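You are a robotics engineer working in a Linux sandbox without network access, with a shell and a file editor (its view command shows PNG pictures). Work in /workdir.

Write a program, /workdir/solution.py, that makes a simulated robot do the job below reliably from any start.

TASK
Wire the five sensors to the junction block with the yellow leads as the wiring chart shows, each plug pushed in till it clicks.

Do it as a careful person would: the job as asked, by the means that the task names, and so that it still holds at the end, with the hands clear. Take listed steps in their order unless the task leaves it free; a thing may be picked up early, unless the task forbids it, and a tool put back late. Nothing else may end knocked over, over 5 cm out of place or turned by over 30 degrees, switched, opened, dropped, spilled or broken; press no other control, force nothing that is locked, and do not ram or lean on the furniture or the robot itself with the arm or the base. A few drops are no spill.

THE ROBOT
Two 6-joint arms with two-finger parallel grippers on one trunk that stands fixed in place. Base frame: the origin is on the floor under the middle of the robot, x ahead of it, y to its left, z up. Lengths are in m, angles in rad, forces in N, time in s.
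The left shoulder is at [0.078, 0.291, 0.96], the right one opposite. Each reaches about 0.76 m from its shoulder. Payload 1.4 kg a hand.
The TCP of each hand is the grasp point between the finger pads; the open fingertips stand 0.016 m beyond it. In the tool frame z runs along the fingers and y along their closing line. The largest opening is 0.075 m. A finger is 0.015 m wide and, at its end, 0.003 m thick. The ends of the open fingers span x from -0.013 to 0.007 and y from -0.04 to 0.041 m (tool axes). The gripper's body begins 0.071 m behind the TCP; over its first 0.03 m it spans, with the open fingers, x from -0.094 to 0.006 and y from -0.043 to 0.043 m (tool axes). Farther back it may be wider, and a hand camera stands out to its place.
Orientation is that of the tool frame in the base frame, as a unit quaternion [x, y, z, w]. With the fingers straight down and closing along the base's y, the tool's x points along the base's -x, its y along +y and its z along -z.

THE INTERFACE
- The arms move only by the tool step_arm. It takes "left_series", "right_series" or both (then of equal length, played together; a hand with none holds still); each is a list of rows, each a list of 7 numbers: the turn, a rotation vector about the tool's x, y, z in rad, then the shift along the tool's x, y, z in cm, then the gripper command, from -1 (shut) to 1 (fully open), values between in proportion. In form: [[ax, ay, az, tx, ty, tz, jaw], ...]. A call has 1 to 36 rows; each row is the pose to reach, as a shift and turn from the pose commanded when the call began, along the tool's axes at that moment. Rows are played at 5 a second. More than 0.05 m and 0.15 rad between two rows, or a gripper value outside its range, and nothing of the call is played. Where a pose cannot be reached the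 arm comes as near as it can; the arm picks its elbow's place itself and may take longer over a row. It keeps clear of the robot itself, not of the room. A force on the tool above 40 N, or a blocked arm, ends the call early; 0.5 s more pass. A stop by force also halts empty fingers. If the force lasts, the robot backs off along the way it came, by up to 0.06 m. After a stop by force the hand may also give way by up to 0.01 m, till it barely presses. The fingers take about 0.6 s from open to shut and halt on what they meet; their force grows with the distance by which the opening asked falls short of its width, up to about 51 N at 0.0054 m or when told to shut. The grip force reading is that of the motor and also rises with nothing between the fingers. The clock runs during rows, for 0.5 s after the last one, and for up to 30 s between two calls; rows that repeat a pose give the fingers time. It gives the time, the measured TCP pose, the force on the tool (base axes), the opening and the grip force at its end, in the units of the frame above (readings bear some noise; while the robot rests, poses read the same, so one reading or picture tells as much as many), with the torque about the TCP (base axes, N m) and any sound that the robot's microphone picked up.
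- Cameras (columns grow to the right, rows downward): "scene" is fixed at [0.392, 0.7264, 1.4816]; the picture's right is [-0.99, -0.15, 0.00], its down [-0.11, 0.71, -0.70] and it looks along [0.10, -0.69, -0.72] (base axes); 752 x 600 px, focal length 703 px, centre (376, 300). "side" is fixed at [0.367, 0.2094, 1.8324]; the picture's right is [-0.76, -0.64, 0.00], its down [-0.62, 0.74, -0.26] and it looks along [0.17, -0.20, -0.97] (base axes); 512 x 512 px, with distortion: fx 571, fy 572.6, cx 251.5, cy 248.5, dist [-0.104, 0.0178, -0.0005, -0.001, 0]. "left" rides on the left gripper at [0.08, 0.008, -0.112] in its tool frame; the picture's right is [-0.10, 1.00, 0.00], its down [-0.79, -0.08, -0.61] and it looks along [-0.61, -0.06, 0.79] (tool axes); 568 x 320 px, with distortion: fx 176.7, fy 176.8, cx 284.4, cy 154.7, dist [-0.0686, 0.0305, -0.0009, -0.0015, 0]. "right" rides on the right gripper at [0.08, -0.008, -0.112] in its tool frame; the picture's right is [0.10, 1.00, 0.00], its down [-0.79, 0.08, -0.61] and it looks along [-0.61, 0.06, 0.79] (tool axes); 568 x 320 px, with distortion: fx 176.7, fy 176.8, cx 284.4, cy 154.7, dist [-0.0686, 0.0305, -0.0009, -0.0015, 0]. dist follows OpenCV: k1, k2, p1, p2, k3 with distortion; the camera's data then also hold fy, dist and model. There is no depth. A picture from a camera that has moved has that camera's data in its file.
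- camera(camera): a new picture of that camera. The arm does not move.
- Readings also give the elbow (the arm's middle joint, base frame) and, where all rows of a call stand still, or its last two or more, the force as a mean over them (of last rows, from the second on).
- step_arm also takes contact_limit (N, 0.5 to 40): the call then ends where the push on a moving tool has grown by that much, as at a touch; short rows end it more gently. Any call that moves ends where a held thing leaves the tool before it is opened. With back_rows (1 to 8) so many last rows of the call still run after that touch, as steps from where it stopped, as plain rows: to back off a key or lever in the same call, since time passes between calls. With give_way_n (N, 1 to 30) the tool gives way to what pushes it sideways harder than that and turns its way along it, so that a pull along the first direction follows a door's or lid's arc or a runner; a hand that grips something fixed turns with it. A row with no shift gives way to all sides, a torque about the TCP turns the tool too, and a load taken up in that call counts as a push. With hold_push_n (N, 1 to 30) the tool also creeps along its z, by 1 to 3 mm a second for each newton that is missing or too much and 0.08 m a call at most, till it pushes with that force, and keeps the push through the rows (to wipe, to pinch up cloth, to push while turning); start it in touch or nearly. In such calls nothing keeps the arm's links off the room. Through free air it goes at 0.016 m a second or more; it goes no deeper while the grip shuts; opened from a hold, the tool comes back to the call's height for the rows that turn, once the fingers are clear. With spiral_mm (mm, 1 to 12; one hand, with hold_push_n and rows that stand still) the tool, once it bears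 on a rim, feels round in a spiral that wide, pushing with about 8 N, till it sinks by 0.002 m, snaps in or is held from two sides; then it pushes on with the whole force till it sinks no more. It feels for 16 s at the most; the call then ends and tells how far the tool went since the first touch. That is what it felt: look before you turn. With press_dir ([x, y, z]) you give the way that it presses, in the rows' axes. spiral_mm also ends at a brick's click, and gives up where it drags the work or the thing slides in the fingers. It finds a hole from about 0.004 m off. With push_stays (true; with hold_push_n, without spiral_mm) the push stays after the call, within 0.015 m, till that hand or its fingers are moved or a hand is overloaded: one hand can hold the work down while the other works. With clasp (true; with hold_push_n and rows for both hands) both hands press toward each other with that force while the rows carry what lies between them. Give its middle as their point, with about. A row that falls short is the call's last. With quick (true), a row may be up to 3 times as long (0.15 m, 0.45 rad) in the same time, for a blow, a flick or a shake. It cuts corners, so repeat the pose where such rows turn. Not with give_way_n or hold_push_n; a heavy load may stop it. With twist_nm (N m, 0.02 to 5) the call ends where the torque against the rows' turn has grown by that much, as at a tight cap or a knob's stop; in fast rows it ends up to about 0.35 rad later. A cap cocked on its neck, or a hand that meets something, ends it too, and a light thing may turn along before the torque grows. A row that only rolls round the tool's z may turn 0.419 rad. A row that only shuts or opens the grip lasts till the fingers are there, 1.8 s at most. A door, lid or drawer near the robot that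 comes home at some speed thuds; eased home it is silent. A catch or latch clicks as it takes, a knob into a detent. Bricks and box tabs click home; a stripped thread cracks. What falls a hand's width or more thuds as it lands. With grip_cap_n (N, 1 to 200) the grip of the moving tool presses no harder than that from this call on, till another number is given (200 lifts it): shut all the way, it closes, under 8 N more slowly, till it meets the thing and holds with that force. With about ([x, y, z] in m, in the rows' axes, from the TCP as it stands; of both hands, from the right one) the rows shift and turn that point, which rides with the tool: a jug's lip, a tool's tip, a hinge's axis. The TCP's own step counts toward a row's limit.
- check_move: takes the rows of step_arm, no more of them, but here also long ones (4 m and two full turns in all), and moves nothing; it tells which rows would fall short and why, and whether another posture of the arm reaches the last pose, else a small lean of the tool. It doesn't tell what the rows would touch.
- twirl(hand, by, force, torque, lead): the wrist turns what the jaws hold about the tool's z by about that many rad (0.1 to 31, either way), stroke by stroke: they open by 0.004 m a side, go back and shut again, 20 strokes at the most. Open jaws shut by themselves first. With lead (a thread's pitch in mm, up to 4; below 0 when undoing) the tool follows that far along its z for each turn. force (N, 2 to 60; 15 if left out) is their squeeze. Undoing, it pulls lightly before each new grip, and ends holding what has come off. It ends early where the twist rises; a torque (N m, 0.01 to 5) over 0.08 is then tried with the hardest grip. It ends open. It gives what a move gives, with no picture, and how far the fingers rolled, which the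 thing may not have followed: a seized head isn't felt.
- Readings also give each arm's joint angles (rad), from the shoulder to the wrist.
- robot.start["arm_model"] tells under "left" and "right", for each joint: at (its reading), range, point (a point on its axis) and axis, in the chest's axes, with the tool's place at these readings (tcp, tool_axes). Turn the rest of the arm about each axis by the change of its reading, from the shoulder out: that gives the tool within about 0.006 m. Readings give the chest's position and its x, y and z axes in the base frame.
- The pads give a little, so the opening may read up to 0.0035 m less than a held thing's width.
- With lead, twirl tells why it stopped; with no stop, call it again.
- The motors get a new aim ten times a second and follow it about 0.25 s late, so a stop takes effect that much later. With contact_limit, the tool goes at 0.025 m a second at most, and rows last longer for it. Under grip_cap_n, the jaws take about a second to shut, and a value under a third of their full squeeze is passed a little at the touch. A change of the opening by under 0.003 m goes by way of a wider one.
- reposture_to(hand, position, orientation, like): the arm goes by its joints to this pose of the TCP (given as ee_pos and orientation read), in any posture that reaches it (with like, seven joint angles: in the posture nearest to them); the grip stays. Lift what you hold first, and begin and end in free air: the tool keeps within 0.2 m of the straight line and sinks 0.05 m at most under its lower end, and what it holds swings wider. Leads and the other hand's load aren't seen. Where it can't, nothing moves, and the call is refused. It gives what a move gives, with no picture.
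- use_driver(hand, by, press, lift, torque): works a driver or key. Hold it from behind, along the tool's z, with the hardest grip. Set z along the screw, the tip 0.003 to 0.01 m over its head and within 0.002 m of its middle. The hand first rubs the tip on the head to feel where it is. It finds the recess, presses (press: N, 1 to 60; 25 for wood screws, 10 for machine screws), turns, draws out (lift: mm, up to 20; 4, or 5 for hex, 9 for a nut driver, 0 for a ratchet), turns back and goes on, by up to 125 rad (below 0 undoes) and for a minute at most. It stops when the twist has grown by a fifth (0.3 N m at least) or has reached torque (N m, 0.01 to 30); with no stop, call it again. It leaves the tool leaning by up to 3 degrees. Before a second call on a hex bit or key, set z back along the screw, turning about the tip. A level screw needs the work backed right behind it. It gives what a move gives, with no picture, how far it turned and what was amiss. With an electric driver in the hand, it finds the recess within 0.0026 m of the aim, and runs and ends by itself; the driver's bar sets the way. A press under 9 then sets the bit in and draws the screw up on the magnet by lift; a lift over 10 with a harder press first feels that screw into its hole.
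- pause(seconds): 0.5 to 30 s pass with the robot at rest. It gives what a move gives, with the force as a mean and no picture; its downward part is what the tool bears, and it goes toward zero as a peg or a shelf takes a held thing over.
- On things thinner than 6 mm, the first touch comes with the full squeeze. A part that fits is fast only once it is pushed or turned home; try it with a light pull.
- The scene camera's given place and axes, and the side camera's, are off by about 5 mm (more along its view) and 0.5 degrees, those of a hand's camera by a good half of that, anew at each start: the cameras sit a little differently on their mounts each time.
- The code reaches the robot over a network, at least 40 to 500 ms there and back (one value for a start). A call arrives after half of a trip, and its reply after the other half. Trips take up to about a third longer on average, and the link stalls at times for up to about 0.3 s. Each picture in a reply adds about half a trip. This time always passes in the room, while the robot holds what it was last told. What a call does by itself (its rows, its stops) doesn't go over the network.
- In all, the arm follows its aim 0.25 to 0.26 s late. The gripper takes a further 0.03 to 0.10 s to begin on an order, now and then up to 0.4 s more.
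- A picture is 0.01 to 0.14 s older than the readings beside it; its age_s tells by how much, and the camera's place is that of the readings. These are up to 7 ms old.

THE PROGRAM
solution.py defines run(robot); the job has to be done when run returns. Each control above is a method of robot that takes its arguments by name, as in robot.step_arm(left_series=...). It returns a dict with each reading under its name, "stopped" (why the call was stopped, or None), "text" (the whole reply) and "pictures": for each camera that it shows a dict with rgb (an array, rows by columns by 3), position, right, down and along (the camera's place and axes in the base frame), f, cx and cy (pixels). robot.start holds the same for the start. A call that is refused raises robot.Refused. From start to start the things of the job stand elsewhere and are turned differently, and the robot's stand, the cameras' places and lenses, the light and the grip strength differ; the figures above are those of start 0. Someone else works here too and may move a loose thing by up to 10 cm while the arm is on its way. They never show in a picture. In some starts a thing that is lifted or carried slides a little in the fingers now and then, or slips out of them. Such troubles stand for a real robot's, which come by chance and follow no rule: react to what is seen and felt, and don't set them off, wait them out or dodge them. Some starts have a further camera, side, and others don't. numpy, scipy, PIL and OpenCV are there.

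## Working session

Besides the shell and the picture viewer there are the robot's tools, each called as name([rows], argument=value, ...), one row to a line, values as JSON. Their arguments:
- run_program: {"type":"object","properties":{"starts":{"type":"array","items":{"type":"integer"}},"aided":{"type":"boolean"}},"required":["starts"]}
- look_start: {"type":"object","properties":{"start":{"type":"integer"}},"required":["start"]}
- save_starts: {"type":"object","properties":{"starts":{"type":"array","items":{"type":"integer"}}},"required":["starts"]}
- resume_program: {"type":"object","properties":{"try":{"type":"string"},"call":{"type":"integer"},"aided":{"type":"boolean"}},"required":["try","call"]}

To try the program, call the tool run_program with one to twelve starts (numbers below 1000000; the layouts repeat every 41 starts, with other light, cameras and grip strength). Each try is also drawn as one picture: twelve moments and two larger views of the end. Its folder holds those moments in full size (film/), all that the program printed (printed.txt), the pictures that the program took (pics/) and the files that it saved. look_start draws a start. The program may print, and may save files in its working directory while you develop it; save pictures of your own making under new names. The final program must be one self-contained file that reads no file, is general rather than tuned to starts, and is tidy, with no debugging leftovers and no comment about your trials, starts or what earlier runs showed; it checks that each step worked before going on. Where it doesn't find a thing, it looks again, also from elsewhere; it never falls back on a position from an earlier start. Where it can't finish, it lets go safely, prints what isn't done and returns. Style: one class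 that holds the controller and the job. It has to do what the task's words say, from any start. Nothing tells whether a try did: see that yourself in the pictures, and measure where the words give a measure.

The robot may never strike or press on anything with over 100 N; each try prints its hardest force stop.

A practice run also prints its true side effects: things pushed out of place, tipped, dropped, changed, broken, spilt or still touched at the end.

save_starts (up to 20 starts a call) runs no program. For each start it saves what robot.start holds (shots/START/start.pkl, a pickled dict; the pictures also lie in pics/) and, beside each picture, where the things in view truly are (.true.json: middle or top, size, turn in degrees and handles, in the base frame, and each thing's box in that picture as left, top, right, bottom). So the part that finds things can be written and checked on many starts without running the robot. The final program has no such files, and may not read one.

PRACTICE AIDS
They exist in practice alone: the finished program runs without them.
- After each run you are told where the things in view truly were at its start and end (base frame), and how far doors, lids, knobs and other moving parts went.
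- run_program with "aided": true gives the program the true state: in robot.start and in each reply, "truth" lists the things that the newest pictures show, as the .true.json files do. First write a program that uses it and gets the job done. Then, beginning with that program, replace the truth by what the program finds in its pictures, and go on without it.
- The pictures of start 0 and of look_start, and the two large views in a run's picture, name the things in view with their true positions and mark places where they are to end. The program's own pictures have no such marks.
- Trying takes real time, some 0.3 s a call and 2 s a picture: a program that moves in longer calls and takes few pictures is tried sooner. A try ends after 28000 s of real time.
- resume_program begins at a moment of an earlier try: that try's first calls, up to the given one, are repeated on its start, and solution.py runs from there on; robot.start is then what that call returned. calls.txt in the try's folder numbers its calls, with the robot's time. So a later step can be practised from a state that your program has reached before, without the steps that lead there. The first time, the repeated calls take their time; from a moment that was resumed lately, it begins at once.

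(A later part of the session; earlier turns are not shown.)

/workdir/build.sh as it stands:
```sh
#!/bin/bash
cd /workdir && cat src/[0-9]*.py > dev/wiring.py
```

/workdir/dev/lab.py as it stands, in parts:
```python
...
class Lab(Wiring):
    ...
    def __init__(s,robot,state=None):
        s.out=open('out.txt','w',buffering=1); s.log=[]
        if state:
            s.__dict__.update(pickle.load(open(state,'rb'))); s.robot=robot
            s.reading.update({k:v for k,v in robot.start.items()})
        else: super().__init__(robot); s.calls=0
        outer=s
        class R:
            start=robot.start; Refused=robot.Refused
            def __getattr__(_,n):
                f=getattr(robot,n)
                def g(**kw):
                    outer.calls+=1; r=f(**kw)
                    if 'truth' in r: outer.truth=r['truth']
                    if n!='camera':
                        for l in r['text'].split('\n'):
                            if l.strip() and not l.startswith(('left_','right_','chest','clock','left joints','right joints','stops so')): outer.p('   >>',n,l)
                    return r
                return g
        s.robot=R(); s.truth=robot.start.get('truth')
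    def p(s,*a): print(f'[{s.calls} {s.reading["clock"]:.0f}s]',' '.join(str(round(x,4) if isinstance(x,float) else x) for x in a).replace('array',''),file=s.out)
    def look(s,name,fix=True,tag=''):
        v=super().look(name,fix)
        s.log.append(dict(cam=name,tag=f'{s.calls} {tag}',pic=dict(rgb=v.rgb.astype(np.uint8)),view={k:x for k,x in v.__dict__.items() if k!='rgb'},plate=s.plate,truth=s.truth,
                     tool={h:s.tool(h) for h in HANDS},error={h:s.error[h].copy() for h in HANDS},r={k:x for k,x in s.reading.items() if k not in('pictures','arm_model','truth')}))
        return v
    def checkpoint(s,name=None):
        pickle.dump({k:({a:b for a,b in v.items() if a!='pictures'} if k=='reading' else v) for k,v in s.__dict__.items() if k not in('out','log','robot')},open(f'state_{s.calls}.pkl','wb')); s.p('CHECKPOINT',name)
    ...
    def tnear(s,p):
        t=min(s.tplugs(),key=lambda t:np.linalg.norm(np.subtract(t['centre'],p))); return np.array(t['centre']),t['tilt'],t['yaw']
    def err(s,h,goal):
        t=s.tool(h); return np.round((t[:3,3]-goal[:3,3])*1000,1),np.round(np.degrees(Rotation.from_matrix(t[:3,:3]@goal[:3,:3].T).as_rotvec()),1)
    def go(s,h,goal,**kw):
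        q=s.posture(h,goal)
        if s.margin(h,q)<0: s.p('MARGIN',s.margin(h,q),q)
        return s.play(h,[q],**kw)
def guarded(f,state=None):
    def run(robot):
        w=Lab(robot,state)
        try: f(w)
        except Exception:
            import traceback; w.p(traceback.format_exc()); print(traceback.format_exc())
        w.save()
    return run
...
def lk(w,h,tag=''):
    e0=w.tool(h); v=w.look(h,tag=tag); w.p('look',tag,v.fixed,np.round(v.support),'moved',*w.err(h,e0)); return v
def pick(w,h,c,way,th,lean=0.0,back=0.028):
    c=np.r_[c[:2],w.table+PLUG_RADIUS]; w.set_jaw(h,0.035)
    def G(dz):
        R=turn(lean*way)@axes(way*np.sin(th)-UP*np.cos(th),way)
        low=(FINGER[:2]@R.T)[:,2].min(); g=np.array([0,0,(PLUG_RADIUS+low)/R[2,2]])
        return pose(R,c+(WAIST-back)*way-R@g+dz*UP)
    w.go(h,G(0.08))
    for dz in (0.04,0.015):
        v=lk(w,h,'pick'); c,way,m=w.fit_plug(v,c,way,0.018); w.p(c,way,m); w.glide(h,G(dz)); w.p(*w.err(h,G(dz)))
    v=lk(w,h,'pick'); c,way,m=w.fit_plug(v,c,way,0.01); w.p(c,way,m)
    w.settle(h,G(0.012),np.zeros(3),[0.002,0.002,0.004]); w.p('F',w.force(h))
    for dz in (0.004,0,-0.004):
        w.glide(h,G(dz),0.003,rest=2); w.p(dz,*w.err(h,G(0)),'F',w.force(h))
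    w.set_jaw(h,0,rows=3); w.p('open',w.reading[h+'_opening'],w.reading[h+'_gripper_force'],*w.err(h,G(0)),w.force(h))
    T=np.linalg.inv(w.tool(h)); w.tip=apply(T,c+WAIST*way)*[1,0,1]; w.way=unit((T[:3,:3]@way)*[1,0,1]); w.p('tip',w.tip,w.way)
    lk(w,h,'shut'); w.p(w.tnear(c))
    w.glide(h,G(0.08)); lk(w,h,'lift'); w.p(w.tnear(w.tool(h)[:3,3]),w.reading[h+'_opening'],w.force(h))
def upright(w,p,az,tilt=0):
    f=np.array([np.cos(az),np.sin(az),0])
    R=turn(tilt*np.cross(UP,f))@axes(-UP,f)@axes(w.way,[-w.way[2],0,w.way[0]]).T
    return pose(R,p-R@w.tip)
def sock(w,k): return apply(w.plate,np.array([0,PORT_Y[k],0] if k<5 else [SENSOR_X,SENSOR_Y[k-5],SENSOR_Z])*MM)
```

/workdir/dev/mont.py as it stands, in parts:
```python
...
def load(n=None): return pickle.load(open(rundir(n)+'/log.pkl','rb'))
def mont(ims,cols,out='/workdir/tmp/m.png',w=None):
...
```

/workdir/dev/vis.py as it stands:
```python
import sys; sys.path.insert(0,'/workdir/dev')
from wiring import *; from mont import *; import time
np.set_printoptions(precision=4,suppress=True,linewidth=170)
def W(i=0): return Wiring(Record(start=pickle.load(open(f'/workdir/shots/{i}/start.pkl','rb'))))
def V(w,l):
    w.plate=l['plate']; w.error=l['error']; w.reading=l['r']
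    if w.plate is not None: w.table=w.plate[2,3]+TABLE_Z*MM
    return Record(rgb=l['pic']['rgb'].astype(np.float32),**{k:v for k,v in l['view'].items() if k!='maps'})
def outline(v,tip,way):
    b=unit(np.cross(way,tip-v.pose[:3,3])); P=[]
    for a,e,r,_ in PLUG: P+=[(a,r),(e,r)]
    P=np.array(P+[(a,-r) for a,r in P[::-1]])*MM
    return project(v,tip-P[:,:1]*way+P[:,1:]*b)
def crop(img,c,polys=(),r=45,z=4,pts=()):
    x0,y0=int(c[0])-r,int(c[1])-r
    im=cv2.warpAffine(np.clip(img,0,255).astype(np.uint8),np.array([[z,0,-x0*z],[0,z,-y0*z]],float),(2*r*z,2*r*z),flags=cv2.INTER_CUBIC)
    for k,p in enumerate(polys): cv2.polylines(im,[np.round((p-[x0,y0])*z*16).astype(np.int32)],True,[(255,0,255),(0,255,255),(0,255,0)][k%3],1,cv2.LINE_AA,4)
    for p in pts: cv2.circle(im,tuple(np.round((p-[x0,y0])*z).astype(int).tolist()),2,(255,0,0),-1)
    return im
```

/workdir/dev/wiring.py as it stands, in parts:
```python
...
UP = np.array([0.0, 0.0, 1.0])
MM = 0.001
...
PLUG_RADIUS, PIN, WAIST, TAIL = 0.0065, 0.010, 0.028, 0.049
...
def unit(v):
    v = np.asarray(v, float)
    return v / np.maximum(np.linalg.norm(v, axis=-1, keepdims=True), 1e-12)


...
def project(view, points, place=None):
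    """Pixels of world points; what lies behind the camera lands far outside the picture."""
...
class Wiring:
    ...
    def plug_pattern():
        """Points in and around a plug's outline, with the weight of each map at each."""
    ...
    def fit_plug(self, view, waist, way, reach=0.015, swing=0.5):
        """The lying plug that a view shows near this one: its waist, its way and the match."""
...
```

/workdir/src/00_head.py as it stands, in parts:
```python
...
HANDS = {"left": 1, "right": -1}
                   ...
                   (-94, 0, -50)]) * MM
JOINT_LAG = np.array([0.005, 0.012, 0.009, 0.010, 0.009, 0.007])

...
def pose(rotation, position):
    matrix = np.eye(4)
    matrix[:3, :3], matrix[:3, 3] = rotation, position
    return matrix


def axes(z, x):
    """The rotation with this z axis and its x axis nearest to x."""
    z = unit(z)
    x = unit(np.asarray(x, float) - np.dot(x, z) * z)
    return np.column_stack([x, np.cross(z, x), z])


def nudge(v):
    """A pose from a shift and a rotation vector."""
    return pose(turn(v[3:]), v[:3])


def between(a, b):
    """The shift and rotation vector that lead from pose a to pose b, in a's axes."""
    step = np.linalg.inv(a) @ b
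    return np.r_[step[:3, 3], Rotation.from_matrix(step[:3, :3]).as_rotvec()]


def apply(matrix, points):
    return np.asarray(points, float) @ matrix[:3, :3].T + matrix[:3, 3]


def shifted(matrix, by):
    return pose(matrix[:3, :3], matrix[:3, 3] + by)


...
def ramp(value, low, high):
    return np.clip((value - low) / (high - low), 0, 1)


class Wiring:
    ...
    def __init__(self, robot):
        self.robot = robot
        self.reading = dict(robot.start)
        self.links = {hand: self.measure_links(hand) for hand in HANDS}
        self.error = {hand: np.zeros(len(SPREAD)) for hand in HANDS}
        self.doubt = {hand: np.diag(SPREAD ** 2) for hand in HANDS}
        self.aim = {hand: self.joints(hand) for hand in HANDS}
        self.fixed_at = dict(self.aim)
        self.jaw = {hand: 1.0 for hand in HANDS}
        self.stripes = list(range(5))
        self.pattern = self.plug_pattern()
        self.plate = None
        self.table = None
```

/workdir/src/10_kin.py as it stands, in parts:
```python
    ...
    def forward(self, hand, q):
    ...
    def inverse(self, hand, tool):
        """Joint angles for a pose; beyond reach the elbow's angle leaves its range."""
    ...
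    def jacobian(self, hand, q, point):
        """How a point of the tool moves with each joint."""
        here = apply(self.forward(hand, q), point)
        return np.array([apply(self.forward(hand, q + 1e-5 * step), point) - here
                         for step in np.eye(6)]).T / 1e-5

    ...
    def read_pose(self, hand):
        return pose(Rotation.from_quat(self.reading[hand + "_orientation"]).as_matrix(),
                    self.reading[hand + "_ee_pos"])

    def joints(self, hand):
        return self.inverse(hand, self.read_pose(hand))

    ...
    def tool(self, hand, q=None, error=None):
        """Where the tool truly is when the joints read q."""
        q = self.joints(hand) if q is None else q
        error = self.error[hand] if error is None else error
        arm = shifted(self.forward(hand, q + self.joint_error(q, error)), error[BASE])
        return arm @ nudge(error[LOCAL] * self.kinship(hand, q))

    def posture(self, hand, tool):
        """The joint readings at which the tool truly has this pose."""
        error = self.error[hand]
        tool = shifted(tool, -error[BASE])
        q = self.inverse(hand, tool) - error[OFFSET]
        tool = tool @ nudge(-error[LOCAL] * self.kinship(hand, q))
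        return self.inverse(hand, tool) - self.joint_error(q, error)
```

View /workdir/tmp/m.png

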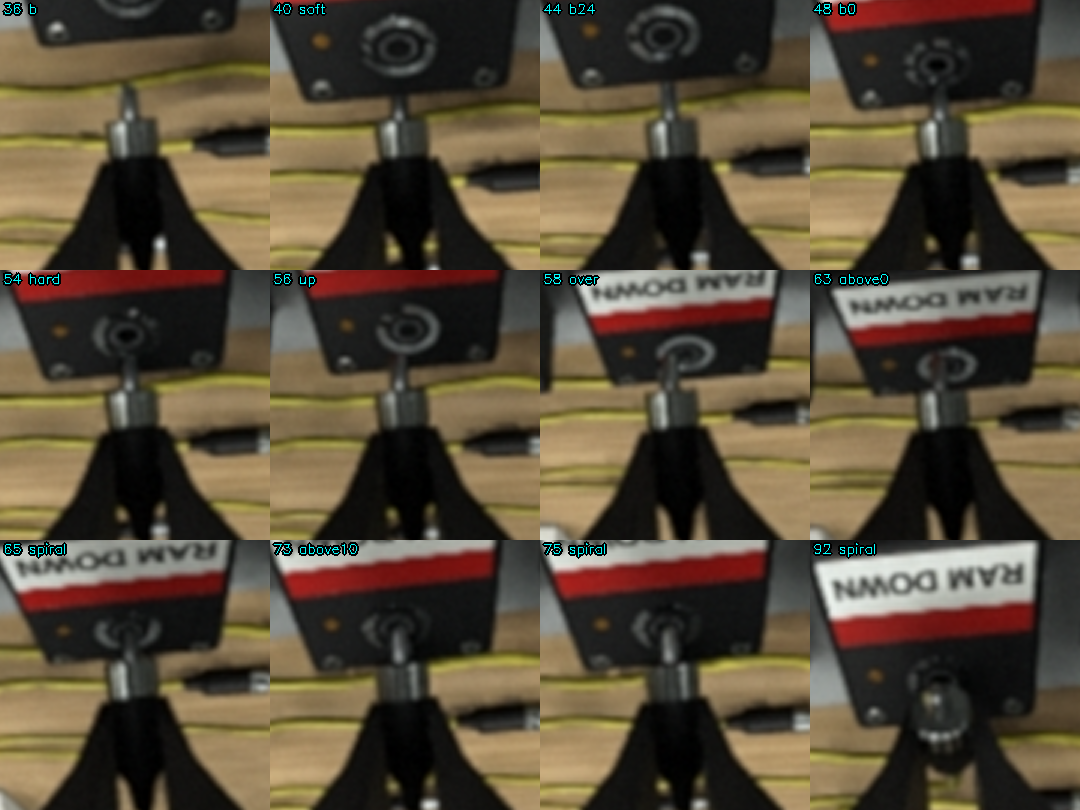

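```bash
cd /workdir; cat > src/20_move.py <<'EOF'

    # -------------------------------------------------------------------- motion

    def note(self, reply):
        self.reading = reply
        self.sounds += str(reply.get("heard", "")).replace(",", " ").split()
        return reply

    def force(self, hand):
        return np.array(self.reading.get(hand + "_mean force",
                                         self.reading[hand + "_contact_force"]))

    def rows(self, hand, origin, postures):
        origin = self.forward(hand, origin)
        moves = [between(origin, self.forward(hand, q)) for q in postures]
        return {hand + "_series": [np.r_[m[3:], 100 * m[:3], self.jaw[hand]].tolist()
                                   for m in moves]}

    def relax(self, hand):
        """Command the arm to be where it is, so that its command is known again."""
        here = self.read_pose(hand)
        self.aim[hand], self.load[hand] = self.joints(hand), np.zeros(6)
        for away in (0, 0.005, 0.015):
            goal = shifted(here, [away, 0, away])
            try:
                self.note(self.robot.reposture_to(
                    hand=hand, position=goal[:3, 3].tolist(),
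                    orientation=Rotation.from_matrix(goal[:3, :3]).as_quat().tolist(),
                    like=list(self.reading[hand + "_joint angles"])))
            except self.robot.Refused:
                continue
            self.aim[hand] = self.inverse(hand, goal)
            return

    def play(self, hand, postures, **options):
        """Command these postures in turn, in steps short enough; True if all were played."""
        path = [self.aim[hand]]
        for goal in postures:
            start = path[-1]
            for count in itertools.count(1):
                steps = [start + (goal - start) * k / count for k in range(count + 1)]
                tools = [self.forward(hand, q) for q in steps]
                moves = np.array([between(a, b) for a, b in zip(tools, tools[1:])])
                if (np.linalg.norm(moves.reshape(-1, 2, 3), axis=2) < (0.04, 0.14)).all():
                    break
            path += steps[1:]
        for first in range(0, len(path) - 1, 36):
            part = path[first:first + 37]
            reply = self.note(self.robot.step_arm(**self.rows(hand, part[0], part[1:]), **options))
            self.aim[hand] = part[-1]
            if reply["stopped"] or "out of reach" in reply["text"]:
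                self.relax(hand)
                return False
        return True

    def set_jaw(self, hand, opening, rows=2, **options):
        self.jaw[hand] = float(np.clip(opening / 0.0375 - 1, -1, 1))
        return self.play(hand, [self.aim[hand]] * rows, **options)

    @staticmethod
    def lag(q):
        """How far each joint trails its command through friction."""
        return JOINT_LAG * [1, 0.55 + 1.1 * max(np.sin(q[1]), 0), 1, 1, 1, 1]

    def strain(self, hand, q, push, point):
        """How far the commands must lead the soft joints for a point of the tool to push so."""
        return self.jacobian(hand, q, point).T @ push / JOINT_STIFFNESS

    def glide(self, hand, goal, step=0.02, push=(0, 0, 0), point=(0, 0, 0), urge=2.0, **options):
        """Take the tool along a straight line, at its end pushing with a point of it.

        Each joint's command leads by its friction; a joint that fell short before leads by more,
        up to urge times as much.
        """
        q = self.joints(hand)
        start = self.tool(hand)
        move = between(start, goal)
        before, after = self.load[hand], self.strain(hand, self.posture(hand, goal), push, point)
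        count = int(np.ceil(max(np.linalg.norm(move[:3]) / step, np.linalg.norm(move[3:]) / 0.1,
                                np.abs(after - before).max() / 0.015, 1)))
        lead, path = self.aim[hand] - q - before, []
        for k in range(1, count + 1):
            ahead = self.posture(hand, start @ nudge(move * k / count))
            way, lag = np.sign(ahead - q), self.lag(ahead)
            share = ramp(np.abs(ahead - q) * count, 0.0005, 0.002)
            lead = np.clip(lead + share * (way * np.maximum(way * lead, 0.7 * lag) - lead),
                           -urge * lag, urge * lag)
            path.append(ahead + lead + before + (after - before) * k / count)
            q = ahead
        self.load[hand] = after
        return self.play(hand, path + path[-1:], **options)

    def settle(self, hand, goal, point, within, tries=4):
        """Close in on a pose until a point of the tool is within these x, y, z bounds of it."""
        for _ in range(tries):
            if (np.abs(apply(goal, point) - apply(self.tool(hand), point)) < within).all():
                break
            self.glide(hand, goal, 0.008)
EOF
python3 - <<'EOF'
s=open('src/00_head.py').read()
s=s.replace('''JOINT_LAG =''','''JOINT_STIFFNESS = np.array([80, 80, 80, 12, 12, 12])
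JOINT_LAG =''')
s=s.replace('''        self.fixed_at =''','''        self.load = {hand: np.zeros(6) for hand in HANDS}
        self.sounds = []
        self.fixed_at =''')
open('src/00_head.py','w').write(s)
s=open('dev/lab.py').read()
s=s.replace("s.__dict__.update(pickle.load(open(state,'rb'))); s.robot=robot","super().__init__(Record(start=pickle.load(open('/workdir/shots/0/start.pkl','rb')))); s.__dict__.update(pickle.load(open(state,'rb'))); s.robot=robot; s.pattern=s.plug_pattern()")
open('dev/lab.py','w').write(s)
EOF
./build.sh; cat > solution.py <<'EOF'
import sys; sys.path.insert(0,'/workdir/dev')
from lab import *
def job(w):
    h='left'; w.relax(h); w.tip=w.tip+0.004*np.array([-w.way[2],0,w.way[0]]); S=sock(w,6); az=0; off=np.array([0.417,0.375,0.78])-S
    def st(t,fix=True):
        v=w.look(h,fix,tag=t); c,tilt,yaw=w.tnear(w.tool(h)[:3,3]); T=w.tool(h); w.c=apply(np.linalg.inv(T),c-off)
        w.p(t,c,tilt,'in tool',np.round(1000*w.c,1),'tooltilt',round(np.degrees(np.arcsin(T[0,2])),1),np.round(w.force(h),1),w.reading[h+'_gripper_force']); return tilt
    g=w.tip-0.028*w.way; w.p('g',g); phi=np.radians(20); R=axes([np.sin(phi),0,-np.cos(phi)],[-1,0,0]); b0=np.arcsin(w.way[0])-phi
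    P=S+[0.016,0,-0.016]
    G=lambda b,d=(0,0,0): pose(R,P+d+[max(0.0022+0.0258*np.sin(b),0.018*np.sin(b)+0.0065*np.cos(b)),0,0.028*np.cos(b)]-R@g)
    w.go(h,G(b0,[0.005,0,0.06])); st('a')
    w.glide(h,G(b0,[0.006,0,0.025])); st('b')
    w.glide(h,G(b0,[0.004,0,0.0]),0.005); st('c')
    w.play(h,[w.aim[h]]*3,grip_cap_n=3); st('soft')
    for b in (b0,0.75*b0,0.5*b0,0.25*b0,0,0,0):
        w.glide(h,G(b),0.003,urge=8); st(f'b{np.degrees(b):.0f}'); w.p(*w.err(h,G(b)))
    w.play(h,[w.aim[h]]*3,grip_cap_n=200); st('hard')
    w.glide(h,G(0,[0.004,0,0.025]),0.005,urge=1); st('up'); w.checkpoint()
run=guarded(job,'/workdir/runs/010_start5/state_32.pkl')
EOF
```

```text
(no output)
```

resume_program(try="010_start5", call=32, aided=true)

```text
start 5: the program ran to its end; ended at 77 s after 27 calls; force stops 0; side effects: sw lead5 a is still touched; sw lead5 is still touched; picture: runs/016_start5/film.png
truly, at the start (base frame, m): sensor lead middle [0.48, 0.232, 0.743]; sensor plug middle [0.495, 0.509, 0.747], turned -2.0 degrees; sensor plug middle [0.465, -0.045, 0.747], turned -3.0 degrees; sensor lead middle [0.515, 0.144, 0.743]; sensor plug middle [0.527, 0.421, 0.747], turned -2.0 degrees; sensor plug middle [0.503, -0.133, 0.747], turned -2.0 degrees; sensor lead middle [0.585, 0.218, 0.743]; sensor plug middle [0.612, 0.494, 0.747], turned -3.0 degrees; sensor plug middle [0.558, -0.058, 0.747], turned -2.0 degrees; sensor lead middle [0.622, 0.093, 0.743]; sensor plug middle [0.623, 0.37, 0.747], turned 1.0 degrees; sensor plug middle [0.62, -0.185, 0.747], turned 0.0 degrees; sensor lead middle [0.55, 0.078, 0.743]; sensor plug middle [0.557, 0.355, 0.747], turned -1.0 degrees; sensor plug middle [0.544, -0.199, 0.747], turned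 -1.0 degrees; foot bush middle [0.397, -0.408, 0.755], turned 180.0 degrees
truly, at the end (base frame, m): sensor lead middle [0.48, 0.232, 0.743]; sensor plug middle [0.495, 0.509, 0.747], turned -2.0 degrees; sensor plug middle [0.465, -0.045, 0.747], turned -3.0 degrees; sensor lead middle [0.515, 0.144, 0.743]; sensor plug middle [0.527, 0.421, 0.747], turned -1.0 degrees; sensor plug middle [0.503, -0.133, 0.747], turned -2.0 degrees; sensor lead middle [0.585, 0.218, 0.743]; sensor plug middle [0.612, 0.494, 0.747], turned -3.0 degrees; sensor plug middle [0.558, -0.057, 0.747], turned 2.0 degrees; sensor lead middle [0.622, 0.093, 0.743]; sensor plug middle [0.623, 0.37, 0.747], turned 1.0 degrees; sensor plug middle [0.62, -0.185, 0.747], turned 0.0 degrees; sensor lead middle [0.529, 0.175, 0.783]; sensor plug middle [0.435, 0.372, 0.804], turned 0.0 degrees; sensor plug middle [0.546, -0.091, 0.747], turned 162.0 degrees; guide bush middle [0.397, -0.498, 0.753], turned 180.0 degrees
```

```bash
cd /workdir; cat runs/016*/out.txt | cut -c1-150
```

```text
[33 51s] g [-0.0009  0.      0.0116]
[35 55s] a [0.451 0.373 0.834] 43 in tool [ 5.  -1.3 16.5] tooltilt 19.1 [ 7.1  1.  -0.7] 51.6
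[37 56s] b [0.455 0.371 0.805] 42 in tool [ 4.9 -1.8 16.2] tooltilt 20.2 [ 1.4 -0.6  0. ] 52.0
[39 59s] c [0.451 0.375 0.78 ] 42 in tool [ 5.4 -1.4 15.8] tooltilt 20.3 [ 0.  -0.3  0.7] 51.7
[41 60s] soft [0.451 0.375 0.779] 42 in tool [ 4.9 -1.7 15.7] tooltilt 20.2 [-0.3 -0.4  1.1] 6.8
[43 62s] b41 [0.45  0.375 0.778] 42 in tool [ 4.8 -1.3 15.5] tooltilt 20.3 [ 3.1  0.6 -0.8] 6.3
[43 62s] [ 1.8  1.3 -1.5] [-0.1 -0.3  0.2]
[45 64s] b31 [0.45  0.375 0.783] 41 in tool [ 4.7 -1.1 16. ] tooltilt 21.3 [ 4.6  1.7 -0.5] 6.7
[45 64s] [5. 1. 1.] [ 0.2 -1.3 -0.2]
[47 65s] b21 [0.449 0.375 0.786] 40 in tool [ 5.  -1.  15.8] tooltilt 21.7 [ 2.3  0.  -1.5] 6.7
[47 65s] [7.3 1.  1.7] [ 0.2 -1.7 -0. ]
[49 67s] b10 [0.447 0.374 0.788] 33 in tool [ 4.3 -1.7 17. ] tooltilt 21.7 [ 5.2  0.7 -2.3] 5.7
[49 67s] [6.9 0.6 3.3] [ 0.4 -1.7 -0.1]
[51 69s] b0 [0.445 0.374 0.789] 26 in tool [ 2.9 -1.  17.9] tooltilt 21.3 [ 5.5  1.2 -1.1] 5.7
[51 69s] [ 6.6 -0.   4.1] [ 0.1 -1.3 -0.3]
[53 71s] b0 [0.445 0.374 0.789] 25 in tool [ 2.6 -0.7 18.2] tooltilt 21.2 [ 4.4 -0.5  2.8] 5.1
[53 71s] [ 6.2 -0.3  4.3] [ 0.2 -1.2 -0.1]
[55 73s] b0 [0.445 0.374 0.789] 25 in tool [ 2.7 -0.7 17.9] tooltilt 21.3 [6.1 0.8 3.7] 4.8
[55 73s] [ 6.3 -0.3  4.1] [ 0.  -1.3 -0.3]
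[57 74s] hard [0.445 0.374 0.789] 25 in tool [ 2.5 -1.  17.9] tooltilt 21.4 [5.5 0.1 4.6] 52.0
[59 77s] up [0.435 0.372 0.804] 28 in tool [ 2.9 -1.2 18.4] tooltilt 18.9 [ 0.7 -1.2 -2.5] 52.1
[59 77s] CHECKPOINT None
```

```bash
cd /workdir; python3 - <<'EOF'
s=open('dev/lab.py').read()
s=s.replace("def pick(w,h,c,way,th,lean=0.0,back=0.028):","def pick(w,h,c,way,th,lean=0.0,back=0.028,cap=200):")
s=s.replace('''    for dz in (0.004,0,-0.004):
        w.glide(h,G(dz),0.003,rest=2); w.p(dz,*w.err(h,G(0)),'F',w.force(h))
    w.set_jaw(h,0,rows=3);''','''    w.glide(h,G(0.002),0.003); w.p(*w.err(h,G(0)),'F',w.force(h))
    w.glide(h,G(0),0.003,push=-2*UP,point=[0,0,0.015]); w.p(*w.err(h,G(0)),'F',w.force(h))
    w.glide(h,shifted(w.tool(h),0.0005*UP),0.003); w.p(*w.err(h,G(0)),'F',w.force(h))
    w.set_jaw(h,0,rows=8,grip_cap_n=cap);''')
open('dev/lab.py','w').write(s)
EOF
cat > solution.py <<'EOF'
import sys; sys.path.insert(0,'/workdir/dev')
from lab import *
def job(w):
    h='left'; w.relax(h); w.table=w.plate[2,3]-0.03; S=sock(w,6); az=0; off=np.array([0.417,0.375,0.78])-S
    def st(t,fix=True):
        v=w.look(h,fix,tag=t); c,tilt,yaw=w.tnear(w.tool(h)[:3,3]); T=w.tool(h); w.c=apply(np.linalg.inv(T),c-off)
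        w.p(t,c,tilt,'in tool',np.round(1000*w.c,1),'tooltilt',round(np.degrees(np.arcsin(T[0,2])),1),np.round(w.force(h),1),w.reading[h+'_gripper_force']); return tilt
    pick(w,h,np.array([0.563,0.346]),np.array([0,1.,0]),0.3,cap=3); w.checkpoint()
    g=w.tip-0.028*w.way; w.p('g',g); phi0=np.arcsin(w.way[0])
    P=S+[0.016+0.002,0,-0.013]
    def G(t,d=(0,0,0)):
        a=np.radians(30+t*(8-30)); b=phi0+t*(np.radians(30)-phi0)-a
        R=axes([np.sin(a),0,-np.cos(a)],[-1,0,0]); return pose(R,P+d+0.026*np.array([np.sin(b),0,np.cos(b)])-R@g)
    w.go(h,G(0,[0.005,0,0.06])); st('a')
    w.glide(h,G(0,[0.006,0,0.025])); st('b')
    w.glide(h,G(0,[0.004,0,0.0]),0.005); st('c'); F=0.3
    for t in (0,0.25,0.5,0.75,1,1,1):
        w.glide(h,G(t),0.003,push=[-F,0,0],point=w.tip); st(f't{t}'); e=(apply(w.tool(h),g)-apply(G(t),g))*1000; w.p(F,e); F+=0.1*e[0]
    w.play(h,[w.aim[h]]*3,grip_cap_n=200); st('hard')
    w.tip=apply(np.linalg.inv(w.tool(h)),P)*[1,0,1]; w.way=unit(w.tip-g); w.tip=g+0.028*w.way; w.p(w.tip,w.way)
    w.glide(h,G(1,[0.004,0,0]),0.005); w.glide(h,G(1,[0.004,0,0.025]),0.005); st('up'); w.checkpoint()
run=guarded(job,'/workdir/runs/010_start5/state_18.pkl')
EOF
```

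```text
(no output)
```

resume_program(try="010_start5", call=18, aided=true)

```text
start 5: the program ran to its end; ended at 78 s after 40 calls; force stops 0; side effects: sw lead5 a is still touched; sw lead5 is still touched; picture: runs/017_start5/film.png
truly, at the start (base frame, m): sensor lead middle [0.48, 0.232, 0.743]; sensor plug middle [0.495, 0.509, 0.747], turned -2.0 degrees; sensor plug middle [0.465, -0.045, 0.747], turned -3.0 degrees; sensor lead middle [0.515, 0.144, 0.743]; sensor plug middle [0.527, 0.421, 0.747], turned -2.0 degrees; sensor plug middle [0.503, -0.133, 0.747], turned -2.0 degrees; sensor lead middle [0.585, 0.218, 0.743]; sensor plug middle [0.612, 0.494, 0.747], turned -3.0 degrees; sensor plug middle [0.558, -0.058, 0.747], turned -2.0 degrees; sensor lead middle [0.622, 0.093, 0.743]; sensor plug middle [0.623, 0.37, 0.747], turned 1.0 degrees; sensor plug middle [0.62, -0.185, 0.747], turned 0.0 degrees; sensor lead middle [0.55, 0.078, 0.743]; sensor plug middle [0.557, 0.355, 0.747], turned -1.0 degrees; sensor plug middle [0.544, -0.199, 0.747], turned -1.0 degrees; foot bush middle [0.397, -0.408, 0.755], turned 180.0 degrees
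truly, at the end (base frame, m): sensor lead middle [0.48, 0.232, 0.743]; sensor plug middle [0.495, 0.509, 0.747], turned -2.0 degrees; sensor plug middle [0.465, -0.045, 0.747], turned -3.0 degrees; sensor lead middle [0.515, 0.144, 0.743]; sensor plug middle [0.527, 0.421, 0.747], turned -2.0 degrees; sensor plug middle [0.503, -0.133, 0.747], turned -2.0 degrees; sensor lead middle [0.585, 0.218, 0.743]; sensor plug middle [0.612, 0.494, 0.747], turned -3.0 degrees; sensor plug middle [0.558, -0.057, 0.747], turned 5.0 degrees; sensor lead middle [0.622, 0.093, 0.743]; sensor plug middle [0.623, 0.37, 0.747], turned 1.0 degrees; sensor plug middle [0.62, -0.185, 0.747], turned 0.0 degrees; sensor lead middle [0.536, 0.177, 0.777]; sensor plug middle [0.443, 0.373, 0.802], turned 0.0 degrees; sensor plug middle [0.546, -0.091, 0.747], turned 4.0 degrees; guide bush middle [0.397, -0.498, 0.753], turned 180.0 degrees
```

```bash
cd /workdir; cat runs/017*/out.txt | cut -c1-150
```

```text
[22 39s] look pick True [104. 130.] moved [ 1.9 -1.4 -2.5] [-0.2  0.2  0. ]
[22 39s] [0.5621 0.3452 0.7525] [-0.0049  1.      0.    ] 0.4166
[23 41s] [-0.3 -0.4 -0.6] [-0.   0.1 -0.2]
[24 41s] look pick True [107. 131.] moved [-0.2  0.2 -0.7] [ 0.   0.3 -0. ]
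[24 41s] [0.5626 0.3451 0.7525] [-0.0005  1.      0.    ] 0.4427
[25 42s] [-1.7 -0.5  0.3] [-0.1  0.5 -0.1]
[26 42s] look pick True [ 89. 110.] moved [-0.  -0.1 -0.8] [-0.   0.1  0. ]
[26 42s] [0.5612 0.3446 0.7525] [-0.0079  1.      0.    ] 0.4555
[26 42s] F [-1.2  0.7  0.9]
[27 44s] [0.3 0.7 0.6] [ 0.4 -0.3  0.2] F [ 3.9 -1.1  1.2]
[28 46s] [-0.1  0.4 -0.3] [ 0.1 -0.2 -0.2] F [2.2 0.1 3.6]
[29 47s] [-1.   0.9  1. ] [ 0.4  0.2 -0.2] F [-2.2  0.2  0.7]
[30 51s] open 0.013 6.2 [-1.8  0.5  0.8] [ 0.2  0.4 -0.2] [ 0.39  0.07 -0.01]
[30 51s] tip [0.026  0.     0.0184] [ 0.9543 -0.      0.2988]
[31 51s] look shut True [74. 96.] moved [ 0.2 -0.1 -0.3] [ 0.   0.  -0.1]
[31 51s] (([0.553, 0.355, 0.747]), 90, -3.0)
[33 53s] look lift True [103. 133.] moved [ 0.3 -0.8 -0.4] [-0.1 -0.1  0. ]
[33 53s] (([0.553, 0.354, 0.821]), 90, -50.0) 0.013 [ 0.6 -0.1 -1.5]
[33 53s] CHECKPOINT None
[33 53s] g [-0.0007  0.      0.01  ]
[35 56s] a [0.451 0.373 0.833] 44 in tool [ 6.7 -1.  13.8] tooltilt 28.6 [ 3.5  0.  -0.5] 6.0
[37 58s] b [0.454 0.372 0.802] 43 in tool [ 6.6 -1.4 14.4] tooltilt 30.3 [ 1.1 -0.1  1.8] 6.6
[39 60s] c [0.451 0.375 0.777] 43 in tool [ 6.5 -1.3 14.6] tooltilt 30.0 [ 1.2 -0.8  0.2] 6.0
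[41 62s] t0 [0.45  0.374 0.776] 43 in tool [ 6.7 -1.6 14.3] tooltilt 30.4 [ 4.   0.5 -1.9] 6.6
[41 62s] 0.3 [ 1.6984  0.5765 -2.7002]
[43 63s] t0.25 [0.451 0.374 0.784] 47 in tool [ 6.6 -1.3 14.3] tooltilt 26.0 [-2.   0.5 -0.5] 5.9
[43 63s] 0.4698 [4.9012 0.2194 3.3778]
[45 65s] t0.5 [0.452 0.374 0.784] 51 in tool [ 6.4 -1.6 14.7] tooltilt 20.9 [ 1.3  0.8 -0.9] 6.3
[45 65s] 0.96 [8.0489 0.5926 1.9253]
[47 67s] t0.75 [0.452 0.374 0.785] 51 in tool [ 5.5 -1.  14.9] tooltilt 15.1 [1.6 0.8 0.6] 4.7
[47 67s] 1.7648 [ 9.8792 -0.0356  1.1634]
[49 69s] t1 [0.448 0.374 0.785] 35 in tool [ 1.9 -1.8 19.4] tooltilt 9.3 [-0.5  0.1  0.6] 5.2
[49 69s] 2.7528 [4.3713 0.7368 3.5359]
[51 70s] t1 [0.447 0.374 0.782] 32 in tool [ 1.  -1.3 19.5] tooltilt 8.6 [2.2 0.3 2.1] 4.6
[51 70s] 3.1899 [2.5355 0.2906 0.4773]
[53 72s] t1 [0.446 0.374 0.78 ] 28 in tool [ 0.  -1.5 20.2] tooltilt 8.2 [ 3.2 -0.6  1.6] 4.5
[53 72s] 3.4434 [ 0.5612  0.4354 -0.9476]
[55 73s] hard [0.446 0.374 0.78 ] 28 in tool [-0.1 -1.3 20.1] tooltilt 8.2 [ 0.6 -0.4  0.6] 51.8
[55 73s] [0.0141 0.     0.0338] [ 0.5293 -0.      0.8484]
[58 78s] up [0.443 0.373 0.802] 30 in tool [-0.4 -1.6 21.2] tooltilt 6.7 [ 0.7 -0.3 -1.6] 51.9
[58 78s] CHECKPOINT None
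```

```bash
cd /workdir; cat > solution.py <<'EOF'
import sys; sys.path.insert(0,'/workdir/dev')
from lab import *
def job(w):
    h='left'; S=sock(w,6); az=0; TS=np.array([0.417,0.375,0.78]); off=TS-S
    f=np.radians(36.5); w.way=np.array([np.sin(f),0,np.cos(f)]); w.tip=np.array([-0.0003,-0.0014,0.0205])+0.0225*w.way
    def st(t,fix=False):
        v=w.look(h,fix,tag=t); c,tilt,yaw=w.tnear(w.tool(h)[:3,3]); T=w.tool(h); w.c=apply(np.linalg.inv(T),c-off)
        w.p(t,np.round((c+0.0225*T[:3,:3]@w.way-TS)*1000,1),tilt,'in tool',np.round(1000*w.c,1),'tooltilt',round(np.degrees(np.arcsin(T[0,2])),1))
    def tip(): return np.round((apply(w.tool(h),w.tip)-S)*1000,1)
    w.glide(h,upright(w,S+0.015*UP,0)); st('over',True)
    for tilt,dx,dy in ((0,0,0),(0,0,1.5),(0,0,2.5),(0,0,3.5),(0,2.5,0),(10,0,0),(-10,0,0),(15,0,0),(20,0,0),(25,0,0)):
        G=lambda dz: upright(w,S+np.array([dx,dy,dz])*MM,0,np.radians(tilt))
        w.glide(h,G(6)); w.settle(h,G(3),w.tip,[0.0007,0.0007,0.002],5); w.p('TRY',tilt,dx,dy,tip()); w.sounds=[]; s=''
        for F in (2,5,9,13,17):
            w.glide(h,G(min(0,tip()[2])),0.002,push=-F*UP,point=w.tip,urge=1); s+=f' {F}:{tip()}{w.force(h)[2]:.0f}{w.sounds or ""}'
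            if w.sounds: break
        w.p(s); st('pressed')
        T=w.tool(h)
        if tip()[2]<-2:
          for F in (0,8,13,18,23):
            w.glide(h,shifted(T,0.003*UP),0.002,push=F*UP,point=w.tip,urge=1)
            if tip()[2]>-2: break
          w.p('out at',F,tip())
        w.glide(h,shifted(T,0.02*UP))
run=guarded(job,'/workdir/runs/017_start5/state_58.pkl')
EOF
tail -2 runs/017*/calls.txt
```

```text
57 77.5 s step_arm
58 77.6 s camera
```

resume_program(try="017_start5", call=58, aided=true)

```text
start 5: the program ran to its end; ended at 281 s after 149 calls; force stops 0; side effects: sw lead5 a is still touched; picture: runs/018_start5/film.png
truly, at the start (base frame, m): sensor lead middle [0.48, 0.232, 0.743]; sensor plug middle [0.495, 0.509, 0.747], turned -2.0 degrees; sensor plug middle [0.465, -0.045, 0.747], turned -3.0 degrees; sensor lead middle [0.515, 0.144, 0.743]; sensor plug middle [0.527, 0.421, 0.747], turned -2.0 degrees; sensor plug middle [0.503, -0.133, 0.747], turned -2.0 degrees; sensor lead middle [0.585, 0.218, 0.743]; sensor plug middle [0.612, 0.494, 0.747], turned -3.0 degrees; sensor plug middle [0.558, -0.058, 0.747], turned -2.0 degrees; sensor lead middle [0.622, 0.093, 0.743]; sensor plug middle [0.623, 0.37, 0.747], turned 1.0 degrees; sensor plug middle [0.62, -0.185, 0.747], turned 0.0 degrees; sensor lead middle [0.55, 0.078, 0.743]; sensor plug middle [0.557, 0.355, 0.747], turned -1.0 degrees; sensor plug middle [0.544, -0.199, 0.747], turned -1.0 degrees; foot bush middle [0.397, -0.408, 0.755], turned 180.0 degrees
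truly, at the end (base frame, m): sensor lead middle [0.48, 0.232, 0.743]; sensor plug middle [0.495, 0.509, 0.747], turned -2.0 degrees; sensor plug middle [0.465, -0.045, 0.747], turned -3.0 degrees; sensor lead middle [0.515, 0.144, 0.743]; sensor plug middle [0.527, 0.421, 0.747], turned -2.0 degrees; sensor plug middle [0.503, -0.133, 0.747], turned -2.0 degrees; sensor lead middle [0.585, 0.219, 0.743]; sensor plug middle [0.612, 0.495, 0.747], turned -5.0 degrees; sensor plug middle [0.558, -0.057, 0.747], turned -14.0 degrees; sensor lead middle [0.622, 0.093, 0.743]; sensor plug middle [0.623, 0.37, 0.747], turned 1.0 degrees; sensor plug middle [0.62, -0.185, 0.747], turned 0.0 degrees; sensor lead middle [0.536, 0.277, 0.783]; sensor plug middle [0.425, 0.375, 0.82], turned 0.0 degrees; sensor plug middle [0.536, 0.043, 0.747], turned 1.0 degrees; guide bush middle [0.397, -0.498, 0.753], turned 180.0 degrees
```

```bash
cd /workdir; cat runs/018*/out.txt | grep -v heard | cut -c1-190
```

```text
[60 80s] over [-1.2 -1.  17.5] 0 in tool [-0.5 -1.8 19. ] tooltilt 35.9
[64 84s] TRY 0 0 0 [0.1 0.1 2.8]
[68 89s]  2:[-3.3 -0.4 -2.7]1 5:[-2.2 -0.4 -4. ]4 9:[-2.8 -0.7 -6.8]8 13:[ -3.2  -1.5 -11.8]11['snap']
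[69 89s] pressed [-1.3 -0.1 -8.5] 1 in tool [-3.8 -0.  19. ] tooltilt 35.9
[74 99s] out at 23 [75.9 15.  70.8]
[81 109s] TRY 0 0 1.5 [-0.6  2.   2.8]
[86 116s]  2:[-3.5 -1.  -2.1]2 5:[-2.3  0.1 -4. ]3 9:[-3.   0.2 -6.7]8 13:[ -3.4  -1.6 -10.7]10 17:[ -5.7  -1.1 -14.1]20['snap']
[87 116s] pressed [-1.4 -0.2 -9.5] 2 in tool [-6.4 -0.5 19.2] tooltilt 35.4
[92 125s] out at 23 [73.3 15.2 68.1]
[99 135s] TRY 0 0 2.5 [1.6 2.9 3.8]
[104 142s]  2:[-5.1  1.9 -1.9]3 5:[-4.7  0.1 -2.6]8 9:[-5.3  1.  -3.4]12 13:[-6.   1.3 -3.8]15 17:[-6.9  1.4 -5.2]20
[105 142s] pressed [-4.5  1.8 -0.5] 2 in tool [-5.  -1.1 18. ] tooltilt 35.3
[106 146s] out at 0 [-3.1  0.5 -1.7]
[112 152s] TRY 0 0 3.5 [-0.2  3.6  2.6]
[117 158s]  2:[-4.   2.  -2.3]3 5:[-4.5  3.  -2.5]7 9:[-4.9  2.3 -3.5]15 13:[-5.6  2.6 -4.1]18 17:[-6.   1.3 -4.6]22
[118 158s] pressed [-4.4  2.8 -0.5] 2 in tool [-4.   0.1 18.1] tooltilt 35.5
[119 161s] out at 0 [-3.3  2.3 -1.1]
[126 168s] TRY 0 2.5 0 [2.5 0.7 3.3]
[130 174s]  2:[-1.6 -1.1 -2.2]2 5:[-2.2 -1.  -5.2]5 9:[-2.6 -0.6 -7.4]10 13:[ -2.9  -1.2 -12.7]13['snap']
[131 174s] pressed [-1.6 -0.1 -9.5] 1 in tool [-3.2 -0.3 18.7] tooltilt 35.0
[135 181s] out at 18 [51.4 10.5 37.9]
[141 190s] TRY 10 0 0 [ 0.5 -0.2  2.4]
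[146 196s]  2:[-1.7  0.6 -1.6]2 5:[-1.9 -1.1 -2.9]4 9:[-2.6 -0.2 -5.5]7 13:[-2.8 -1.6 -7.4]13 17:[-3.8 -0.1 -8.6]18
[147 196s] pressed [-2.2 -0.1 -6.1] 9 in tool [-2.8 -1.4 18.9] tooltilt 25.8
[151 202s] out at 18 [48.  11.7 41.7]
[158 210s] TRY -10 0 0 [-0.5 -0.   2.4]
[163 218s]  2:[-2.5 -0.5 -2.7]4 5:[-2.1 -0.2 -5. ]6 9:[-2.6 -0.3 -6.6]10 13:[-3.9 -2.1 -9.4]17 17:[ -6.4  -2.4 -13.8]20
[164 218s] pressed [-1.6 -0.1 -5.2] 13 in tool [-9.8  0.8 17.9] tooltilt 45.2
[168 226s]    >> step_arm stopped in row 6 (left hand): the arm was blocked; the commanded pose is now the measured one
[170 234s] out at 23 [ 85.9  17.7 100.2]
[175 244s] TRY 15 0 0 [-0.5 -0.2  2.2]
[180 250s]  2:[-4.  -0.4 -2.7]3 5:[-2.  -0.8 -3.8]5 9:[-2.5 -0.3 -4.7]9 13:[-3.2 -0.1 -6.4]13 17:[-3.6 -0.8 -7.5]17
[181 250s] pressed [-2.  -0.  -4.7] 13 in tool [-2.8 -0.7 18.5] tooltilt 21.1
[184 254s] out at 13 [22.1  4.9 22.6]
[187 258s] TRY 20 0 0 [-0.4  0.1  2.9]
[192 263s]  2:[-2.  -0.5 -1.7]3 5:[-1.8 -0.9 -3.3]4 9:[-2.  -1.2 -4.1]9 13:[-2.7 -0.3 -4.7]12 17:[-2.7 -1.3 -5.7]16
[193 263s] pressed [-1.9 -0.  -3.1] 18 in tool [-1.8 -0.1 18.2] tooltilt 15.9
[195 267s] out at 8 [10.4  1.5 12.4]
[198 270s] TRY 25 0 0 [ 0.3 -0.4  2.9]
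[203 276s]  2:[-1.9  0.5 -2. ]3 5:[-1.8 -1.1 -3. ]6 9:[-2.1  0.2 -3.6]8 13:[-2.3 -1.1 -4.6]13 17:[-2.4 -0.1 -5.1]17
[204 276s] pressed [-1.7 -0.1 -2.3] 24 in tool [-1.6 -1.4 17.9] tooltilt 11.0
[206 279s] out at 8 [ 7.3  1.1 12.5]
```

```bash
cd /workdir; python3 - <<'EOF'
import sys; sys.path.insert(0,'/workdir/dev')
from vis import *
w=W(5); ims=[]
def show(l,c,rect,rad):
    v=V(w,l); S=apply(w.plate,np.array(c)*MM); a=np.linspace(0,6.28,30); C=np.c_[np.cos(a),np.sin(a),0*a]*MM
    x0,x1,y=rect; R=apply(w.plate,np.array([(x0,c[1]-y,c[2]),(x1,c[1]-y,c[2]),(x1,c[1]+y,c[2]),(x0,c[1]+y,c[2])])*MM)
    ims.append(lab(crop(255*(v.rgb/255)**0.6,project(v,S),[project(v,S+3.25*C),project(v,S+rad*C),project(v,R)],32,5),l['tag']))
L=load('10_5'); show(L[7],(2,165,8),(-38,18,25),9); show(L[9],(2,235,8),(-38,18,25),9); show(L[8],(2,165,8),(-38,18,25),9)
M=load('17_5'); show(M[-1],(2,235,8),(-38,18,25),9)
show(L[7],(0,84,0),(-40,20,26),6); show(L[6],(0,84,0),(-40,20,26),6); show(L[8],(0,84,0),(-40,20,26),6)
M=load('18_5'); show(M[0],(2,235,8),(-38,18,25),9)
mont(ims,4)
EOF
cat > solution.py <<'EOF'
import sys; sys.path.insert(0,'/workdir/dev')
from lab import *
def job(w):
    h='left'; w.relax(h); w.table=w.plate[2,3]-0.03
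    c=np.array([0.562,0.345,w.table+PLUG_RADIUS]); way=np.array([0,1.,0]); w.set_jaw(h,0.03); R=axes([0,0.1,-1],way)
    G=lambda back,dz: pose(R,c+(WAIST-back)*way+(0.0095+dz)*UP)
    w.go(h,G(0.028,0.06)); w.glide(h,G(0.028,0.01)); v=lk(w,h); c,_,m=w.fit_plug(v,c,way)
    for back in (28,40,44,47,50,53,56,60,10,6,3,0,-3,-6,-9,-12):
        w.settle(h,G(back*MM,0.001),np.zeros(3),0.001,2); v=w.look(h); c2,_,m=w.fit_plug(v,c,way,0.01,0.3); c=c2 if m>0.25 else c
        w.set_jaw(h,0,rows=6,grip_cap_n=10); w.p(back,'tip in tool',apply(np.linalg.inv(w.tool(h)),c+WAIST*way)*1000,m,w.reading[h+'_opening'],w.tnear(c)); w.set_jaw(h,0.03,4)
run=guarded(job,'/workdir/runs/010_start5/state_18.pkl')
EOF
```

```text
(no output)
```

resume_program(try="010_start5", call=18, aided=true)

```text
start 5: the program ran to its end; ended at 157 s after 83 calls; force stops 0; side effects: none; picture: runs/019_start5/film.png
truly, at the start (base frame, m): sensor lead middle [0.48, 0.232, 0.743]; sensor plug middle [0.495, 0.509, 0.747], turned -2.0 degrees; sensor plug middle [0.465, -0.045, 0.747], turned -3.0 degrees; sensor lead middle [0.515, 0.144, 0.743]; sensor plug middle [0.527, 0.421, 0.747], turned -2.0 degrees; sensor plug middle [0.503, -0.133, 0.747], turned -2.0 degrees; sensor lead middle [0.585, 0.218, 0.743]; sensor plug middle [0.612, 0.494, 0.747], turned -3.0 degrees; sensor plug middle [0.558, -0.058, 0.747], turned -2.0 degrees; sensor lead middle [0.622, 0.093, 0.743]; sensor plug middle [0.623, 0.37, 0.747], turned 1.0 degrees; sensor plug middle [0.62, -0.185, 0.747], turned 0.0 degrees; sensor lead middle [0.55, 0.078, 0.743]; sensor plug middle [0.557, 0.355, 0.747], turned -1.0 degrees; sensor plug middle [0.544, -0.199, 0.747], turned -1.0 degrees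; foot bush middle [0.397, -0.408, 0.755], turned 180.0 degrees
truly, at the end (base frame, m): sensor lead middle [0.48, 0.232, 0.743]; sensor plug middle [0.495, 0.509, 0.747], turned -2.0 degrees; sensor plug middle [0.465, -0.045, 0.747], turned -3.0 degrees; sensor lead middle [0.515, 0.144, 0.743]; sensor plug middle [0.527, 0.421, 0.747], turned -1.0 degrees; sensor plug middle [0.503, -0.133, 0.747], turned -2.0 degrees; sensor lead middle [0.585, 0.218, 0.743]; sensor plug middle [0.612, 0.494, 0.747], turned -3.0 degrees; sensor plug middle [0.558, -0.058, 0.747], turned -2.0 degrees; sensor lead middle [0.622, 0.093, 0.743]; sensor plug middle [0.623, 0.37, 0.747], turned 1.0 degrees; sensor plug middle [0.62, -0.185, 0.747], turned 0.0 degrees; sensor lead middle [0.553, 0.078, 0.743]; sensor plug middle [0.563, 0.355, 0.747], turned 6.0 degrees; sensor plug middle [0.544, -0.199, 0.747], turned 2.0 degrees; guide bush middle [0.397, -0.498, 0.753], turned 180.0 degrees
```

```bash
cd /workdir; cat runs/019*/out.txt | cut -c1-150
```

```text
[23 40s] look  True [59. 88.] moved [ 0.8 -0.6 -2.9] [-0.3  0.4 -0.1]
[27 46s] 28 tip in tool [27.5659  0.9706 12.1406] 0.3739 0.013 (([0.556, 0.355, 0.747]), 90, -3.0)
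[31 52s] 40 tip in tool [39.2515 -2.9673 14.5993] 0.4084 0.0125 (([0.559, 0.355, 0.748]), 90, 1.0)
[36 59s] 44 tip in tool [44.3228  2.4099 14.8978] 0.4714 0.0127 (([0.557, 0.355, 0.747]), 90, 83.0)
[41 66s] 47 tip in tool [44.2989 -0.2117 13.3606] 0.4177 0.0125 (([0.558, 0.355, 0.747]), 90, -80.0)
[46 73s] 50 tip in tool [50.8582  1.676  15.6558] 0.475 0.0031 (([0.557, 0.355, 0.747]), 90, -82.0)
[51 81s] 53 tip in tool [51.8717 -0.2877 14.2112] 0.5514 0.0036 (([0.559, 0.355, 0.747]), 90, -69.0)
[56 88s] 56 tip in tool [55.1802  0.8343 16.8096] 0.5652 0.0039 (([0.56 , 0.355, 0.747]), 90, 6.0)
[61 96s] 60 tip in tool [59.273   0.2196 16.7984] 0.6171 0.0034 (([0.561, 0.355, 0.747]), 90, -51.0)
[66 104s] 10 tip in tool [10.6441 -3.111  13.8499] 0.3264 0.0127 (([0.564, 0.355, 0.747]), 90, 127.0)
[71 111s] 6 tip in tool [ 2.5772  1.2933 11.6729] 0.3212 0.013 (([0.562, 0.355, 0.747]), 91, 28.0)
[75 118s] 3 tip in tool [ 2.6258 -1.8925 10.5584] 0.3512 0.013 (([0.563, 0.355, 0.747]), 90, -177.0)
[80 125s] 0 tip in tool [-3.1312  1.9125  9.2784] 0.2971 0.0125 (([0.561, 0.355, 0.747]), 90, 159.0)
[85 132s] -3 tip in tool [-3.674  -1.559   8.7539] 0.3605 0.0125 (([0.562, 0.355, 0.747]), 90, -12.0)
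[90 140s] -6 tip in tool [-8.4739  2.7257  9.2469] 0.3194 0.0044 (([0.559, 0.355, 0.747]), 91, 53.0)
[95 148s] -9 tip in tool [-11.3595  -1.0177   7.926 ] 0.3341 0.0 (([0.562, 0.354, 0.748]), 84, -87.0)
[100 155s] -12 tip in tool [-15.1856   5.2491   7.3107] 0.3516 0.0 (([0.563, 0.355, 0.747]), 90, 6.0)
```

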